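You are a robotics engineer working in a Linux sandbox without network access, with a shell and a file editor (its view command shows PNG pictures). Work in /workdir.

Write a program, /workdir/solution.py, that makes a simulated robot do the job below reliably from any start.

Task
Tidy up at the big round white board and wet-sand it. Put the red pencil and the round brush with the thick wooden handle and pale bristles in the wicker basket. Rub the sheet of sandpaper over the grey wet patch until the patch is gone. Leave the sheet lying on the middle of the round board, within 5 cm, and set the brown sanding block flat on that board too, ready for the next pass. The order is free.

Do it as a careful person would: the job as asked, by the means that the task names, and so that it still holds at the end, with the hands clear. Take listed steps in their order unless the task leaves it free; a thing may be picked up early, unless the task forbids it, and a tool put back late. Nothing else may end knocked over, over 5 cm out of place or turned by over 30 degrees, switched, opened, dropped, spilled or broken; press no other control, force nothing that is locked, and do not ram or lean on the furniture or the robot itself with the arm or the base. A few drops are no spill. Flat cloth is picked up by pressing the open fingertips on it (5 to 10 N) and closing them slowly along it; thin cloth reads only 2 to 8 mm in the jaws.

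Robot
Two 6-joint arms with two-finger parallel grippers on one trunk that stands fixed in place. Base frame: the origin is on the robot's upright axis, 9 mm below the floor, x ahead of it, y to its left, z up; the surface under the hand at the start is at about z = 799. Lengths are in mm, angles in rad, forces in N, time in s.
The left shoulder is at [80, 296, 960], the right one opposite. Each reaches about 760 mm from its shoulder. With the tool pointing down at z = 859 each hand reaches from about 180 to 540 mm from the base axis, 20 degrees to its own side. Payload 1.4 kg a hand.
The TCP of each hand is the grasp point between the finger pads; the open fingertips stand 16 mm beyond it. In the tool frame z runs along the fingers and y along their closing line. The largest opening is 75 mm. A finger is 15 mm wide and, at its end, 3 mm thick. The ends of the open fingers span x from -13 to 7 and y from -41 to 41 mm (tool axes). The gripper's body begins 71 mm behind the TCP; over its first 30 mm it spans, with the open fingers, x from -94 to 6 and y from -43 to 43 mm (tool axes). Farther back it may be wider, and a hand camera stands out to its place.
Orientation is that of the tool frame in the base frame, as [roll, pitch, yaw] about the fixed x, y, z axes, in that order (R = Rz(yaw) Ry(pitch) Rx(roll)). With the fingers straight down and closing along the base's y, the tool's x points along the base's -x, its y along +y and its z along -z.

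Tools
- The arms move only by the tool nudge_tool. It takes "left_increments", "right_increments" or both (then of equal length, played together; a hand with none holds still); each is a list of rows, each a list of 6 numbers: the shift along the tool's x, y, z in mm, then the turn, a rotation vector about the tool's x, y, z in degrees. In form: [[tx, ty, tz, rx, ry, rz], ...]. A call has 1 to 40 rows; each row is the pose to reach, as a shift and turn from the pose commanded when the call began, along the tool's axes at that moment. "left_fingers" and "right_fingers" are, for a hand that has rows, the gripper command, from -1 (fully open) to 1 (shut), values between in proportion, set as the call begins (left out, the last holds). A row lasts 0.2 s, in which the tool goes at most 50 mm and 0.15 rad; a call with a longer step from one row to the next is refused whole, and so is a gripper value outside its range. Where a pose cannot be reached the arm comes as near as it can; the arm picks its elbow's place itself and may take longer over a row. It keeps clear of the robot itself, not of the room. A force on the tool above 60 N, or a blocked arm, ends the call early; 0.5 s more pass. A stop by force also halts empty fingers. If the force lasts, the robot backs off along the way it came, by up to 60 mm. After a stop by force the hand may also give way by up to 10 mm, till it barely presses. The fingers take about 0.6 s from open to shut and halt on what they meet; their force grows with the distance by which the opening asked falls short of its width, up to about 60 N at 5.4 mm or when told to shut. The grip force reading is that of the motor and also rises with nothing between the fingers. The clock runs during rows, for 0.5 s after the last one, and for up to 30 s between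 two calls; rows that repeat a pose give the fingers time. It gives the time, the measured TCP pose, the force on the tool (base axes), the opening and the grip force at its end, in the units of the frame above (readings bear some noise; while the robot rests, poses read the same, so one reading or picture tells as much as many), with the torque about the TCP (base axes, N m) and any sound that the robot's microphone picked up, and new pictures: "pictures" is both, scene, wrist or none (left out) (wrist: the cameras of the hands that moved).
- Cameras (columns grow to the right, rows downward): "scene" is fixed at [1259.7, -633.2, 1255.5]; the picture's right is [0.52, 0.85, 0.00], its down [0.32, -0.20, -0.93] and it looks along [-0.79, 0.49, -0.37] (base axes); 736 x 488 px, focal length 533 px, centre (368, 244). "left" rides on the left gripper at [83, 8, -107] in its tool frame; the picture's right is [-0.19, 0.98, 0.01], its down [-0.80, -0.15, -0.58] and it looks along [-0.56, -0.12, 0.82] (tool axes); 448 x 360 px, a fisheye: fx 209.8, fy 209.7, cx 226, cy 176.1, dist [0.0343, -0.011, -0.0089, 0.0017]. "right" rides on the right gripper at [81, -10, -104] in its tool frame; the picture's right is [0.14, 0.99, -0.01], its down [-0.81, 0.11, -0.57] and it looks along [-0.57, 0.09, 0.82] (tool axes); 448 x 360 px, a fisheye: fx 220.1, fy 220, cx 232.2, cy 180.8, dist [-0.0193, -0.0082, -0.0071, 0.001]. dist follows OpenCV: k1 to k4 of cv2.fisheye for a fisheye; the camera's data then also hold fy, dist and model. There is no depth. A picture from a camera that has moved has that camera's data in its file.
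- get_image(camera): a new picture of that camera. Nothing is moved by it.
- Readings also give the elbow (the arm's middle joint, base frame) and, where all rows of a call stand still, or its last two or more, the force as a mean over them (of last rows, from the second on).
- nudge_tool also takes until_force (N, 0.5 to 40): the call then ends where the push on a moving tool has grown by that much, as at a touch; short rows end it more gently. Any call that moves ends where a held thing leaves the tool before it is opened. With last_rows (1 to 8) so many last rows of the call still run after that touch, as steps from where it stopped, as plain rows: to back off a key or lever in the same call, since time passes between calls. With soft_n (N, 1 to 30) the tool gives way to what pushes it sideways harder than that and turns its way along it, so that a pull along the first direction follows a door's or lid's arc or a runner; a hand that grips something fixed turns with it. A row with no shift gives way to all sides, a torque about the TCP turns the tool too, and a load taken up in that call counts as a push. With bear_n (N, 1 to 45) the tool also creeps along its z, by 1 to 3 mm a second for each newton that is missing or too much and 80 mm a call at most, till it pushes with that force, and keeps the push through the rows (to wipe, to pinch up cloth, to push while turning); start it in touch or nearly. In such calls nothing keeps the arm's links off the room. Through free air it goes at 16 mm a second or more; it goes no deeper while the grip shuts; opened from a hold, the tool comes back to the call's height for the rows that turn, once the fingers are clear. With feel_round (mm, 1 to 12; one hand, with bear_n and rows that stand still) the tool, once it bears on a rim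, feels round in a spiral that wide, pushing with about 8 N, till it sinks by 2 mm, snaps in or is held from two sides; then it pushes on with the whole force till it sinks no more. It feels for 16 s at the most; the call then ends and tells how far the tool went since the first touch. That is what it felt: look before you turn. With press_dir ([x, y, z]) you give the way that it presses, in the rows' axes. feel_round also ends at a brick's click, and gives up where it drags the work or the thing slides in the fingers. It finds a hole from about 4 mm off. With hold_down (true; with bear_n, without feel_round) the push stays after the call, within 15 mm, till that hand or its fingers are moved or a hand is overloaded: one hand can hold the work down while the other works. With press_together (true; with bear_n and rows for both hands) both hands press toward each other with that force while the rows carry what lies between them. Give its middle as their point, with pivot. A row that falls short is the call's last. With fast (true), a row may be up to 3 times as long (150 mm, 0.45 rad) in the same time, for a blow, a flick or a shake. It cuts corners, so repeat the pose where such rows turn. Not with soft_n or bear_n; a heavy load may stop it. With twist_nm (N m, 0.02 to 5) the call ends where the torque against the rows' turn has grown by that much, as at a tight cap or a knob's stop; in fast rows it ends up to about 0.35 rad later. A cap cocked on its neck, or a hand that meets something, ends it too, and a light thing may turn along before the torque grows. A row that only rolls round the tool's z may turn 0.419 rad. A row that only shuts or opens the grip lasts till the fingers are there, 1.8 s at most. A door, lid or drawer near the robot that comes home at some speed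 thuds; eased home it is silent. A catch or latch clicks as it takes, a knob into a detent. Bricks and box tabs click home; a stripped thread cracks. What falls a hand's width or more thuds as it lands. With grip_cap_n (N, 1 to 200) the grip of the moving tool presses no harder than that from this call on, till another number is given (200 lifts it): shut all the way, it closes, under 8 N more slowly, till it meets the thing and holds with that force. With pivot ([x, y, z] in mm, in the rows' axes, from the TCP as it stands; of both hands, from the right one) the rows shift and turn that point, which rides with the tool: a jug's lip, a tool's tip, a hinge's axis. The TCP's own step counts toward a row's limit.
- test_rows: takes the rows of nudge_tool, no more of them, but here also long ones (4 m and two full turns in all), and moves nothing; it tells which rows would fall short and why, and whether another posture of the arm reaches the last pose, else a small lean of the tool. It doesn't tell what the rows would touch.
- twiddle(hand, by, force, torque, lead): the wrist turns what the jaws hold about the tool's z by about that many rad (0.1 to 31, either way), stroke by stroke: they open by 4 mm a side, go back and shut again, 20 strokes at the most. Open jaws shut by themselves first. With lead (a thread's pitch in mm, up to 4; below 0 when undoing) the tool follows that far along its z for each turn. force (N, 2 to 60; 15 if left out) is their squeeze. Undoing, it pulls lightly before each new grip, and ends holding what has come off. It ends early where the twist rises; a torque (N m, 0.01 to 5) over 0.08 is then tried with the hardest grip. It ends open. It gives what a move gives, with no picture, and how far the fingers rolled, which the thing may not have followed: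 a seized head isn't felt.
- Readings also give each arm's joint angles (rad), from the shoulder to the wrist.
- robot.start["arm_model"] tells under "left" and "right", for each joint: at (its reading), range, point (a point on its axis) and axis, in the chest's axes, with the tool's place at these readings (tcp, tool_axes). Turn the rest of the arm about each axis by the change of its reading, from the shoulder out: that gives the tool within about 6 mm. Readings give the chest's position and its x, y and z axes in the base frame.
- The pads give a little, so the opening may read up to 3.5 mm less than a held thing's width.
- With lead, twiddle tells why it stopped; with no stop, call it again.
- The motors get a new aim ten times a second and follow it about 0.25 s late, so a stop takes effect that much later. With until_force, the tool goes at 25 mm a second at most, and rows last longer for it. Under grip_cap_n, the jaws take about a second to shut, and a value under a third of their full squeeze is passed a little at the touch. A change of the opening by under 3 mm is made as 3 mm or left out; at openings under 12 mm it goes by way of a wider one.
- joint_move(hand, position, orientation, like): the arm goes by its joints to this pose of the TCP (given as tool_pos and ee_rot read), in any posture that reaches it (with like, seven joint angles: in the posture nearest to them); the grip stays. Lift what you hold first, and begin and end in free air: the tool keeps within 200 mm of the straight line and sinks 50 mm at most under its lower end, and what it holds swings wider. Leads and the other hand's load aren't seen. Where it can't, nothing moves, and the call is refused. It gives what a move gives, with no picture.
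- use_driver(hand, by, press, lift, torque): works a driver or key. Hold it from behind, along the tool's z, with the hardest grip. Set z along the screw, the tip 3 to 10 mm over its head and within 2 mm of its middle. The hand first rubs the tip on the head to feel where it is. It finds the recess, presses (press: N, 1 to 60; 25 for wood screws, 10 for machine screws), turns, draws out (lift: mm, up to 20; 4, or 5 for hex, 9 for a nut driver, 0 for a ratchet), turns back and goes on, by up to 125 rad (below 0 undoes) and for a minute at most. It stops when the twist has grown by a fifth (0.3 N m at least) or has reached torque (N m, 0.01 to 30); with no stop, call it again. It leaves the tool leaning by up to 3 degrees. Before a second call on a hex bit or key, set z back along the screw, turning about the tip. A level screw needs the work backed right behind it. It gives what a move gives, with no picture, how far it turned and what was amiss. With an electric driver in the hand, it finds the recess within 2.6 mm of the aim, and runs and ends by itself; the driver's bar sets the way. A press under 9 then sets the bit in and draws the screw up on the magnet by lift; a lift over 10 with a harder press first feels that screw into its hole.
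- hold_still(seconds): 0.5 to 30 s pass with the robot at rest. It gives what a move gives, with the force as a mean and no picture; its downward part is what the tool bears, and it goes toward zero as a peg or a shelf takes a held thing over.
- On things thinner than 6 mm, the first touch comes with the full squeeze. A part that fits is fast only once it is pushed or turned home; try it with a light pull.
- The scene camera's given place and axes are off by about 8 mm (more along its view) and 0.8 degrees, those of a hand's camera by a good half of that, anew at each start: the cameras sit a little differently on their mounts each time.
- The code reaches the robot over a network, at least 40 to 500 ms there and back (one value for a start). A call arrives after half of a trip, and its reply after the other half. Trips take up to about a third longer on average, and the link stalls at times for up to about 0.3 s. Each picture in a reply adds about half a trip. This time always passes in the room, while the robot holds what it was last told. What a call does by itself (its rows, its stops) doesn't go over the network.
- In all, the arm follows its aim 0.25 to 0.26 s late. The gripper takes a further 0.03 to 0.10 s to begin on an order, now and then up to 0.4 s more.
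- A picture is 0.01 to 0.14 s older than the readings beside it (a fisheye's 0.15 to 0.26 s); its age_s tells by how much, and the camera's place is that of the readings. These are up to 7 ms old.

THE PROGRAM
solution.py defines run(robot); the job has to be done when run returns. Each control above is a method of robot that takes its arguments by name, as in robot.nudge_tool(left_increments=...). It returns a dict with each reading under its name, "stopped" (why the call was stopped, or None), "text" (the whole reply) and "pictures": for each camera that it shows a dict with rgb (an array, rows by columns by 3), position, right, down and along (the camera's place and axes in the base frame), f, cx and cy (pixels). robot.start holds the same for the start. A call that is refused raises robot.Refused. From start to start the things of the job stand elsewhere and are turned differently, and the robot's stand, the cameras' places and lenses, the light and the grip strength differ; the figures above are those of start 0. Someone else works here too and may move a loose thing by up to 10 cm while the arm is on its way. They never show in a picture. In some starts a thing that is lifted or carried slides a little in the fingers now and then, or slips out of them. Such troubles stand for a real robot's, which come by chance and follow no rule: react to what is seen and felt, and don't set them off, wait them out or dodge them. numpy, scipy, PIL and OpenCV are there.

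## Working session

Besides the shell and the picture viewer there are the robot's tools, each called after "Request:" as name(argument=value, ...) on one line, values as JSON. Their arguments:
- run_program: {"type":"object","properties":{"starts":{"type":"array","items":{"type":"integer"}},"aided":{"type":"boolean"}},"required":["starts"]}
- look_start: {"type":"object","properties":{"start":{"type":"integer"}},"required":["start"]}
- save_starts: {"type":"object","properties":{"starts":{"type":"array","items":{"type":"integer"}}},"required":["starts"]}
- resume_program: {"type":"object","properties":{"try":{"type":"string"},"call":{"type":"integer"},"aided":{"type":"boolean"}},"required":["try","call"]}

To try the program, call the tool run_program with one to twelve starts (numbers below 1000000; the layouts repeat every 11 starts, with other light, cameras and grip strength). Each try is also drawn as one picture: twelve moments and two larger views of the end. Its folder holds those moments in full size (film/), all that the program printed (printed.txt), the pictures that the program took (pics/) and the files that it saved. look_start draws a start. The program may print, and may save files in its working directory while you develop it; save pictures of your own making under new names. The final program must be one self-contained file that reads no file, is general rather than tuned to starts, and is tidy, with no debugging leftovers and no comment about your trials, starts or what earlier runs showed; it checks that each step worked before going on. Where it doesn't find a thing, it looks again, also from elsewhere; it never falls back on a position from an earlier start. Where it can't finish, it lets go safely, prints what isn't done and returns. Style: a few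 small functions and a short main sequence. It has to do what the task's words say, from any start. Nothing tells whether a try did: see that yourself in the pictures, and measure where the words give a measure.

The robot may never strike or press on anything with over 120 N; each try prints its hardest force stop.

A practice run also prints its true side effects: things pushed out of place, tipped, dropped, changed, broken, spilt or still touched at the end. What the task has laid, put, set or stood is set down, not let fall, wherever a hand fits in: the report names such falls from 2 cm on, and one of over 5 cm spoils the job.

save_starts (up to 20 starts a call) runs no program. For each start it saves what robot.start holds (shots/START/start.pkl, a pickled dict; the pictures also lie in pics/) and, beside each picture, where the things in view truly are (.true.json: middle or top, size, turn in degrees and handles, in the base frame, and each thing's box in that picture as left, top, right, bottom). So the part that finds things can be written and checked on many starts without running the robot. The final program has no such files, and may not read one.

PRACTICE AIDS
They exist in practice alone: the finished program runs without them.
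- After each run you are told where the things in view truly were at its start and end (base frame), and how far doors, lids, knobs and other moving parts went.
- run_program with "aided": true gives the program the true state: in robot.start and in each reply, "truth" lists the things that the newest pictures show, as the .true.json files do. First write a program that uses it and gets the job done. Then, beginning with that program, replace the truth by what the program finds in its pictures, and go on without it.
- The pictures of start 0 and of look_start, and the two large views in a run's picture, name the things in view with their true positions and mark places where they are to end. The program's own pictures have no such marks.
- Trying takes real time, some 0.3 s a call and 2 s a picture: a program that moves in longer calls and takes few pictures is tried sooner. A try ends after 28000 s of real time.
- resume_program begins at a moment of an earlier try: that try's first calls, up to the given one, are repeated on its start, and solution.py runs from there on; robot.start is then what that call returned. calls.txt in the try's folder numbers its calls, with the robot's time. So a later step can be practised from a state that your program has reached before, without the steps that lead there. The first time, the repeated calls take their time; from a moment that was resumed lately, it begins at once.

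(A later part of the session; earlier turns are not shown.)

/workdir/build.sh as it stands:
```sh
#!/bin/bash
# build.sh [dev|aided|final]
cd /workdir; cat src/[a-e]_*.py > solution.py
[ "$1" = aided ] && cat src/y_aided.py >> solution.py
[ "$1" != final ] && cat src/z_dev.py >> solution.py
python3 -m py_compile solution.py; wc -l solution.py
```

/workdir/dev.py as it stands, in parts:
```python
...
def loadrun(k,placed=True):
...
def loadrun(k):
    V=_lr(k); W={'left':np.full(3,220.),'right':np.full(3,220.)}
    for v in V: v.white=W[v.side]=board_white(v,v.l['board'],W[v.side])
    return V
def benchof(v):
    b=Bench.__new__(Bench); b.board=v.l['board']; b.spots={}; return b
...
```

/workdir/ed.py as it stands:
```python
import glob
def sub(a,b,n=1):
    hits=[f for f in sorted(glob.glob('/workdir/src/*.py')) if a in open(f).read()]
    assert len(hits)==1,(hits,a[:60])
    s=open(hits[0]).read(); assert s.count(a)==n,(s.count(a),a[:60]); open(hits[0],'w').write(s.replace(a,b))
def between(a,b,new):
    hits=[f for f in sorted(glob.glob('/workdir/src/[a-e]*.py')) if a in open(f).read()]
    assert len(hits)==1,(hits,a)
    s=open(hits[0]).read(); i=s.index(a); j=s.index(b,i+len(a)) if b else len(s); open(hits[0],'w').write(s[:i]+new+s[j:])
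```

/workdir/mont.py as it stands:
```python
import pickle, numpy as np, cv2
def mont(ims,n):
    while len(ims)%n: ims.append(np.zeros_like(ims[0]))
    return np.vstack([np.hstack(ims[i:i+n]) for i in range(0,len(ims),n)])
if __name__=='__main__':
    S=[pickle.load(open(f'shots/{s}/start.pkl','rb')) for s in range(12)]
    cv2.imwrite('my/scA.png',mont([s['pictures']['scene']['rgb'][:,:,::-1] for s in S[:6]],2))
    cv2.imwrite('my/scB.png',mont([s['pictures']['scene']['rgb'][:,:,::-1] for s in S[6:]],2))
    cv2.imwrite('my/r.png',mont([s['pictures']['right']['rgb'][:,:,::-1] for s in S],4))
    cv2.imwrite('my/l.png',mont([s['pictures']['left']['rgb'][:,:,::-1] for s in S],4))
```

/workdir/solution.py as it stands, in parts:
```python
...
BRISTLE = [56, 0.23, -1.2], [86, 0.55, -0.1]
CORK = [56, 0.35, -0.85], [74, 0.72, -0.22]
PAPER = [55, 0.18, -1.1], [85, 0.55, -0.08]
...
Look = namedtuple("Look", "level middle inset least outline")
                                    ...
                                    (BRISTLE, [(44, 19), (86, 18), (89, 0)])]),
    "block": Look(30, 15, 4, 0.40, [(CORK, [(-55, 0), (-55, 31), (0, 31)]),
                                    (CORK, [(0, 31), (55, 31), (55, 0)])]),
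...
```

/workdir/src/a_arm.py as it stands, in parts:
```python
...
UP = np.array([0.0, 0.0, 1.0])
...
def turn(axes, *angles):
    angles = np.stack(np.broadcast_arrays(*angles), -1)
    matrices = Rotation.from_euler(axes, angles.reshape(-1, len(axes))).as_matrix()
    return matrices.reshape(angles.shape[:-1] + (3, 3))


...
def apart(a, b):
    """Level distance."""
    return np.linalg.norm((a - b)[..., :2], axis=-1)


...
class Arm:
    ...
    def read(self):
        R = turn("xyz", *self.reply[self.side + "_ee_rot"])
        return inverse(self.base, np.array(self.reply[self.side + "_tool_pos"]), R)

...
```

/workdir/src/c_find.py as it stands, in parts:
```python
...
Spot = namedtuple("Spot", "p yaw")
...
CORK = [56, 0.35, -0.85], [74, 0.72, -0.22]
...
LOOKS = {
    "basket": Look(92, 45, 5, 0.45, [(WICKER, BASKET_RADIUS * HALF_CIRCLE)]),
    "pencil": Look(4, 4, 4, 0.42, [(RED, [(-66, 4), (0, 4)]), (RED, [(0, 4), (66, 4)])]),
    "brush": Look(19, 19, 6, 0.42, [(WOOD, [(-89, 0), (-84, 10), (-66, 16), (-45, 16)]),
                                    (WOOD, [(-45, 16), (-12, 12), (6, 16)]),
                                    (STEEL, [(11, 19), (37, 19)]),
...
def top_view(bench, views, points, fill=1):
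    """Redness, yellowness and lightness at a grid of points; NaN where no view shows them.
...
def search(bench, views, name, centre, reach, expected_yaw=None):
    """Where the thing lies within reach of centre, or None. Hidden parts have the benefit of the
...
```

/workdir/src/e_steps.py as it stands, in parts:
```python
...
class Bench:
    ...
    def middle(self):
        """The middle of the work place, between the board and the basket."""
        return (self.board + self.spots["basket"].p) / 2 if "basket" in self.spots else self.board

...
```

View /workdir/my/a.png

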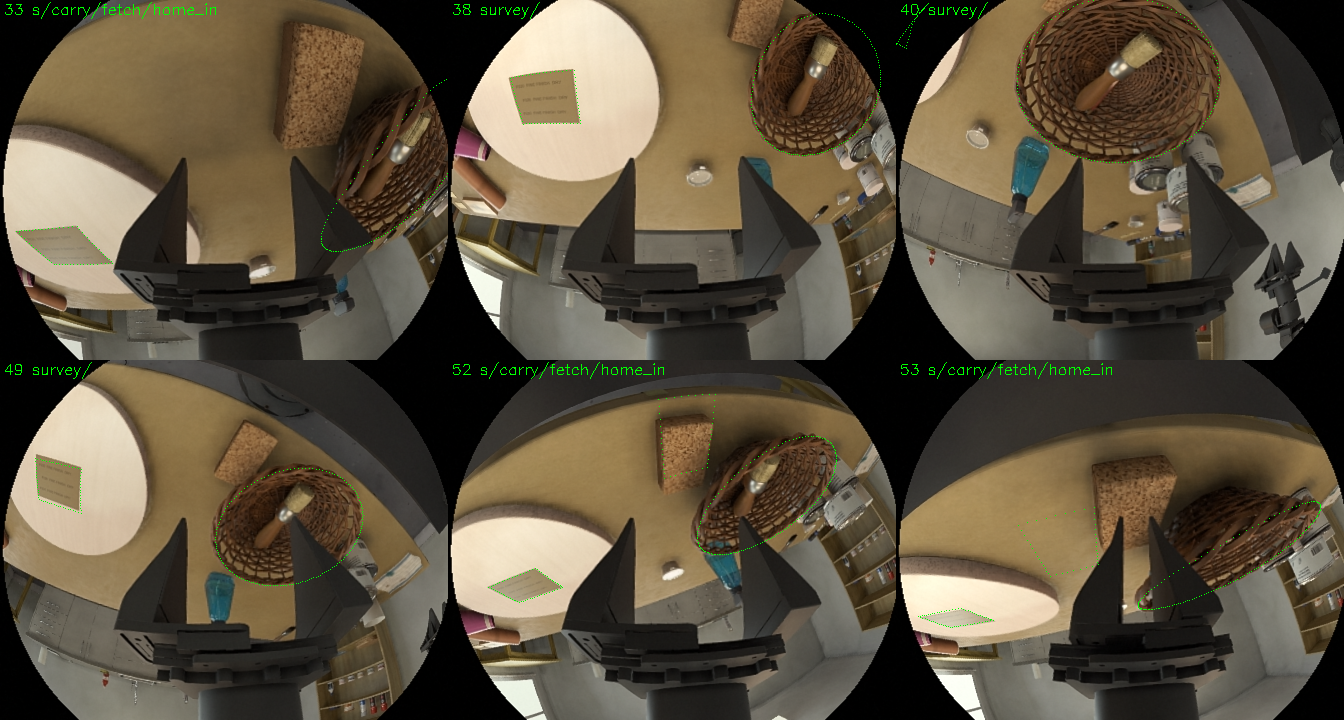

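```bash
cd /workdir && nproc && cat > t64.py <<'EOF'
exec(open('dev.py').read())
import re
from multiprocessing import Pool
np.set_printoptions(precision=2)
name=sys.argv[1]
def one(d):
    k=d[5:8]+'_'+d.split('start')[1]; V=loadrun(k); res=[]
    for l in open(d+'/out.txt'):
        m=re.match(r'# search %s v(\d+) reach 140 fit (\S+) \[(.*?)\] (-?\d+) from'%name,l)
        if not m: continue
        v=V[int(m[1])]; p=np.array(m[3].split(),float); yaw=np.radians(float(m[4])); b=benchof(v)
        if k=='032_173' and v.n in (52,53): p[:2]=290,-181
        out=[]
        for (a0,a1,w) in ([(-50,50,26)] if name=='block' else [(-75,-5,7),(13,35,12),(48,82,12)]):
            x,y=np.meshgrid(np.linspace(a0,a1,30),np.linspace(-w,w,15)); pts=p+UP*(LOOKS[name].level-LOOKS[name].middle)+np.stack([x,y,0*x],-1)@turn('Z',-yaw)
            c=top_view(b,[v],pts).reshape(-1,3); s=np.c_[np.degrees(np.arctan2(c[:,1],c[:,0])),np.hypot(c[:,0],c[:,1]),c[:,2]]
            out.append(np.nanpercentile(s,[15,85],0).T.ravel())
        res.append((float(m[2]),k,v.n,out))
    return res
R=sum(Pool(6).map(one,sorted(sum([glob.glob('runs/%03d_start*'%int(a)) for a in sys.argv[2:]],[]))),[])
R.sort(key=lambda r:r[0])
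for r in R[:12]: print(*r[:3],*r[3])
print(np.nanpercentile(np.array([r[3] for r in R]),[3,50,97],0).transpose(1,0,2))
EOF
python3 t64.py block 21 29 30 31 32 2>&1 | grep -v Warn; python3 t64.py brush 21 29 30 31 32 2>&1 | grep -v Warn
```

```text
2
0.41 032_173 53 [60.83 62.19  0.45  0.52 -0.95 -0.76]
0.42 032_173 52 [60.62 62.64  0.48  0.53 -1.08 -0.62]
0.46 031_171 46 [68.29 69.84  0.56  0.7  -0.77 -0.61]
0.47 030_152 34 [60.75 62.41  0.45  0.54 -0.78 -0.62]
0.49 030_152 33 [61.7  63.02  0.49  0.54 -0.61 -0.53]
0.49 031_171 45 [69.34 70.71  0.61  0.74 -0.62 -0.49]
0.5 032_178 32 [61.02 62.01  0.49  0.56 -0.69 -0.57]
0.51 021_120 41 [58.99 60.4   0.46  0.52 -0.66 -0.51]
0.51 032_178 33 [61.02 62.02  0.46  0.51 -0.8  -0.65]
0.51 032_180 33 [53.77 55.86  0.33  0.38 -0.77 -0.63]
0.53 029_142 48 [59.01 60.91  0.4   0.45 -0.71 -0.57]
0.54 021_120 42 [58.02 59.42  0.44  0.49 -0.77 -0.66]
[[[56.76 58.63  0.36  0.41 -0.87 -0.69]
  [63.16 64.65  0.46  0.53 -0.65 -0.51]
  [69.43 70.88  0.58  0.65 -0.51 -0.37]]]
0.47 031_164 12 [63.57 65.47  0.69  0.83 -1.06 -0.71] [62.74 65.03  0.61  0.73 -0.75 -0.57] [76.67 92.58  0.07  0.17 -0.86 -0.48]
0.51 031_164 14 [61.47 64.86  0.61  0.72 -1.16 -0.77] [62.07 65.22  0.61  0.74 -0.84 -0.63] [ 62.92 112.04   0.06   0.59  -0.78  -0.16]
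0.57 029_142 13 [55.18 59.09  0.58  0.63 -0.89 -0.67] [51.03 69.26  0.07  0.59 -0.87 -0.07] [53.94 80.28  0.03  0.26 -0.7  -0.19]
0.58 031_164 13 [63.45 65.82  0.73  0.83 -0.94 -0.61] [62.64 65.09  0.62  0.82 -1.05 -0.54] [ 75.68 116.14   0.04   0.12  -0.98  -0.54]
0.58 032_175 12 [60.36 64.58  0.46  0.55 -1.02 -0.67] [57.71 65.77  0.34  0.52 -1.   -0.71] [13.   82.17  0.02  0.15 -0.87 -0.44]
0.59 021_115 12 [52.68 56.7   0.56  0.63 -1.   -0.83] [49.55 56.55  0.46  0.65 -0.94 -0.66] [20.46 67.94  0.03  0.21 -0.78 -0.39]
0.59 030_160 12 [52.72 57.67  0.46  0.59 -0.93 -0.71] [52.65 57.25  0.3   0.54 -0.94 -0.69] [ 44.98 115.45   0.02   0.32  -1.04  -0.63]
0.59 032_176 12 [49.57 56.76  0.04  0.61 -1.16 -0.73] [68.77 76.64  0.22  0.29 -0.81 -0.45] [69.58 75.81  0.25  0.32 -0.78 -0.38]
0.59 032_181 13 [46.17 51.9   0.45  0.53 -0.98 -0.69] [45.5  52.8   0.43  0.58 -0.99 -0.64] [-131.42   65.77    0.02    0.14   -0.73   -0.47]
0.6 030_155 12 [43.61 49.64  0.34  0.53 -1.21 -0.74] [-133.78   64.8     0.03    0.16   -0.75   -0.23] [64.68 73.48  0.23  0.31 -0.7  -0.33]
0.6 031_166 12 [47.26 53.11  0.32  0.56 -1.2  -0.61] [-84.05  71.79   0.05   0.29  -0.71  -0.23] [65.48 73.05  0.24  0.34 -0.72 -0.28]
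0.6 031_170 14 [58.83 60.65  0.65  0.74 -0.88 -0.7 ] [56.23 60.39  0.58  0.69 -0.93 -0.68] [24.   72.53  0.01  0.12 -0.9  -0.48]
[[[  45.1    50.17    0.33    0.53   -1.22   -0.87]
  [  55.16   59.63    0.55    0.66   -0.96   -0.68]
  [  63.66   66.98    0.7     0.87   -0.69   -0.52]]

 [[-157.01   43.14    0.01    0.09   -1.09   -0.71]
  [ -93.1    66.35    0.04    0.38   -0.78   -0.13]
  [  66.64  123.59    0.59    0.78   -0.48    0.16]]

 [[-115.02   65.53    0.02    0.12   -0.97   -0.58]
  [  67.61   75.81    0.23    0.36   -0.7    -0.32]
  [  76.8   115.56    0.37    0.49   -0.42   -0.15]]]
```

```bash
cd /workdir && cat > t65.py <<'EOF'
exec(open('dev.py').read())
import re
from multiprocessing import Pool
_fit=fit; ST={}
def fit(name,colours,runs,poses,unseen):
    r=_fit(name,colours,runs,poses,unseen)
    if ST.get('mask') is not None: r=r*(apart(poses,ST['mask'])>70)
    ST['m']=r.max(); return r
def setb(lo):
    CORK[0][:]=lo
VAR=[[56,0.35,-0.85],[55,0.35,-1.05],[55,0.35,-1.25]]
def groups(V):
    G=[]
    for v in V:
        if 'sweep' in v.tag:
            if G and G[-1][-1].n==v.n-1 and len(G[-1])<7: G[-1].append(v)
            else: G.append([v])
    return G
def one(d):
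    k=d[5:8]+'_'+d.split('start')[1]; V=loadrun(k); g=groups(V)[0]; b=benchof(g[-1]); sp={n:Spot(*s) for n,s in V[7].l['spots'].items() if n in LOOKS}
    if 'block' not in sp: return None
    b.spots={'basket':sp['basket']}; out=[]
    for lo in VAR:
        setb(lo); ST['mask']=None; s=search(b,g,'block',b.middle(),520); t=ST['m'] if s and apart(s.p,sp['block'].p)<10 else -1
        ST['mask']=sp['block'].p-b.middle(); search(b,g,'block',b.middle(),520); out+=[t,ST['m']]
    return k,out
if __name__=='__main__':
    np.set_printoptions(precision=2)
    V=loadrun('32_173'); G=groups(V)
    for lo in VAR:
        setb(lo); row=str(lo)
        for vs,c,reach,yaw in (([V[33]],[316,-252,799],140,-.12),(G[1],[409,-302,809],520,None),(G[2],[409,-302,809],520,None),([V[52]],[288,-182,798],140,-.1),([V[53]],[288,-182,798],140,-.1)):
            b=benchof(vs[-1]); b.spots={'basket':Spot(*V[52].l['spots']['basket'])}; s=search(b,vs,'block',np.array(c,float),reach,yaw); row+=' | %.2f %s'%(ST['m'],s.p[:2].round() if s else None)
        print(row,flush=True)
    R=[r for r in Pool(2).map(one,sorted(sum([glob.glob('runs/%03d_start*'%int(a)) for a in sys.argv[1:]],[]))) if r]
    A=np.array([r[1] for r in R]); print(np.percentile(A,[0,10,50,90,100],0))
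    for k,o in R:
        if max(o[1::2])>0.36: print(k,np.array(o))
EOF
time python3 t65.py 29 30 31 32
```

```text
[56, 0.35, -0.85] | 0.40 [ 248. -174.] | 0.40 [ 283. -180.] | 0.43 [ 287. -182.] | 0.42 [ 252. -179.] | 0.48 [ 295. -180.]
[55, 0.35, -1.05] | 0.52 [ 287. -179.] | 0.44 [ 282. -181.] | 0.52 [ 287. -182.] | 0.51 [ 286. -183.] | 0.54 [ 295. -179.]
[55, 0.35, -1.25] | 0.58 [ 287. -179.] | 0.45 [ 282. -181.] | 0.58 [ 287. -181.] | 0.61 [ 288. -183.] | 0.56 [ 292. -176.]
[[0.56 0.07 0.56 0.18 0.56 0.25]
 [0.59 0.25 0.59 0.26 0.59 0.28]
 [0.66 0.33 0.66 0.35 0.66 0.37]
 [0.71 0.4  0.71 0.41 0.71 0.41]
 [0.75 0.45 0.75 0.45 0.75 0.45]]
029_141 [0.59 0.39 0.59 0.38 0.59 0.38]
029_142 [0.57 0.41 0.57 0.41 0.57 0.41]
029_143 [0.66 0.36 0.66 0.38 0.66 0.38]
029_144 [0.67 0.4  0.67 0.4  0.67 0.4 ]
029_148 [0.71 0.34 0.71 0.35 0.71 0.37]
029_149 [0.63 0.45 0.63 0.45 0.63 0.45]
030_152 [0.56 0.4  0.56 0.4  0.56 0.4 ]
030_153 [0.63 0.3  0.63 0.35 0.63 0.38]
030_154 [0.64 0.39 0.64 0.38 0.64 0.38]
030_156 [0.65 0.4  0.65 0.44 0.65 0.44]
030_157 [0.67 0.36 0.67 0.36 0.67 0.38]
030_158 [0.69 0.36 0.69 0.37 0.69 0.37]
030_159 [0.72 0.37 0.72 0.39 0.72 0.39]
030_161 [0.67 0.13 0.67 0.26 0.67 0.38]
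031_162 [0.75 0.38 0.75 0.38 0.75 0.38]
031_163 [0.61 0.37 0.61 0.38 0.61 0.38]
031_167 [0.64 0.43 0.64 0.43 0.64 0.43]
031_168 [0.58 0.37 0.58 0.37 0.58 0.37]
031_170 [0.68 0.37 0.68 0.38 0.68 0.39]
031_171 [0.63 0.39 0.63 0.39 0.63 0.39]
032_173 [0.61 0.38 0.61 0.38 0.61 0.39]
032_174 [0.61 0.38 0.61 0.38 0.61 0.37]
032_175 [0.66 0.3  0.66 0.38 0.66 0.4 ]
032_178 [0.57 0.42 0.57 0.41 0.57 0.43]
real	3m19.522s
user	5m47.001s
sys	0m9.742s
```

```bash
cd /workdir && python3 - <<'EOF'
from ed import *
sub("CORK = [56, 0.35, -0.85], [74, 0.72, -0.22]","CORK = [55, 0.35, -1.25], [74, 0.72, -0.22]")
sub('"block": Look(30, 15, 4, 0.40,','"block": Look(30, 15, 4, 0.42,')
EOF
bash build.sh final; cp solution.py sol_v33_final.py; python3 - <<'EOF'
import ast,re,collections
s=open('/workdir/solution.py').read(); t=ast.parse(s)
words=collections.Counter(re.findall(r'[A-Za-z_]\w*',s))
names=set()
for n in ast.walk(t):
    if isinstance(n,(ast.FunctionDef,ast.ClassDef)): names.add(n.name)
    if isinstance(n,ast.Name) and isinstance(n.ctx,ast.Store): names.add(n.id)
    if isinstance(n,ast.Attribute) and isinstance(n.ctx,ast.Store): names.add(n.attr)
    if isinstance(n,ast.alias): names.add(n.asname or n.name)
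print('once:',[n for n in names if words[n]<2])
for f in ast.walk(t):
    if isinstance(f,ast.FunctionDef):
        st={n.id for n in ast.walk(f) if isinstance(n,ast.Name) and isinstance(n.ctx,ast.Store)}|{a.arg for a in f.args.args}
        ld={n.id for n in ast.walk(f) if isinstance(n,ast.Name) and isinstance(n.ctx,ast.Load)}
        if st-ld-{'_'}: print(f.name,st-ld-{'_'})
        if f.end_lineno-f.lineno>30: print('long',f.name,f.end_lineno-f.lineno)
print(max(map(len,s.split('\n'))), re.findall(r'open\(|pickle|truth|imwrite|print\(.*',s))
print([l.strip() for l in s.split('\n') if '#' in l and '-----' not in l])
EOF
```

```text
1162 solution.py
once: []
long search 34
100 ['print(name):', 'print("block")[:, :3] @ turn("Z", -yaw)', 'print(name), but=name) > 3:', 'print("Looking again:", trouble)', 'print("Done:" if name in bench.done else "NOT done:", wording)']
['BASKET_WALL = np.array([[78.0, 5.0], [135.0, 88.0]])  # radius and height of its foot and rim', 'STOWED = ("pencil", "brush")  # what goes in the basket', '# The things to carry. holds: where they may be gripped, from the middle along the length; tips:', '# height of the fingertips over the support; gap: opening before the grip; jaws: openings that', '# mean "held"; roll: largest lean of the hand about the length, in degrees.', 'STIFFNESS = np.array([80.0, 80.0, 80.0, 10.0, 10.0, 10.0]) * 1000  # N mm / rad', 'FINGERTIPS = np.array([[5.6, -39.0, 16.0], [5.6, 39.0, 16.0]])  # the corners that a camera sees', "# Lowest and highest hue (degrees), strength and lightness, against the board's white.", '# How each thing looks from above. level: height of its outline over the support; middle: height', '# of its middle; inset: how far from the outline colours are compared; least: the poorest fit', '# that counts;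 outline: one half of it, as runs of a colour along corners (length, width).', 'if name == "brush":  # seen aslant, the colours on its round back seem shifted along it', '# way: the line along which the hand comes and goes, per mm of height; item: how the fingers take', '# hold; draw: None, or the shift by which they only draw the thing along.', 'Load = namedtuple("Load", "name grasp centre")  # centre: the held thing\'s, in the tool frame', 'CRAMPED = 9  # the cost of a grasp from which on it may pay to draw the thing elsewhere first', 'back = np.clip(bench.first["basket"] - basket, -8, 8)  # a load nudges the light basket', 'self.board = None  # the middle of its top', 'self.first = {}  # where each thing was first seen', "self.wet_zone = None  # where the patch was first seen, from the board's middle", 'LEAN = 0.22  # of the fingers, so that one edge of their tips bites on the sheet', 'FRICTION = 0.7  # of the sheet on the board', 'MOST_RUBS = 4  # more might wear through the paint', 'outward = max(way @ heading(arm.bearing(p)), 0)  # that way the hand tends to ride up']
```

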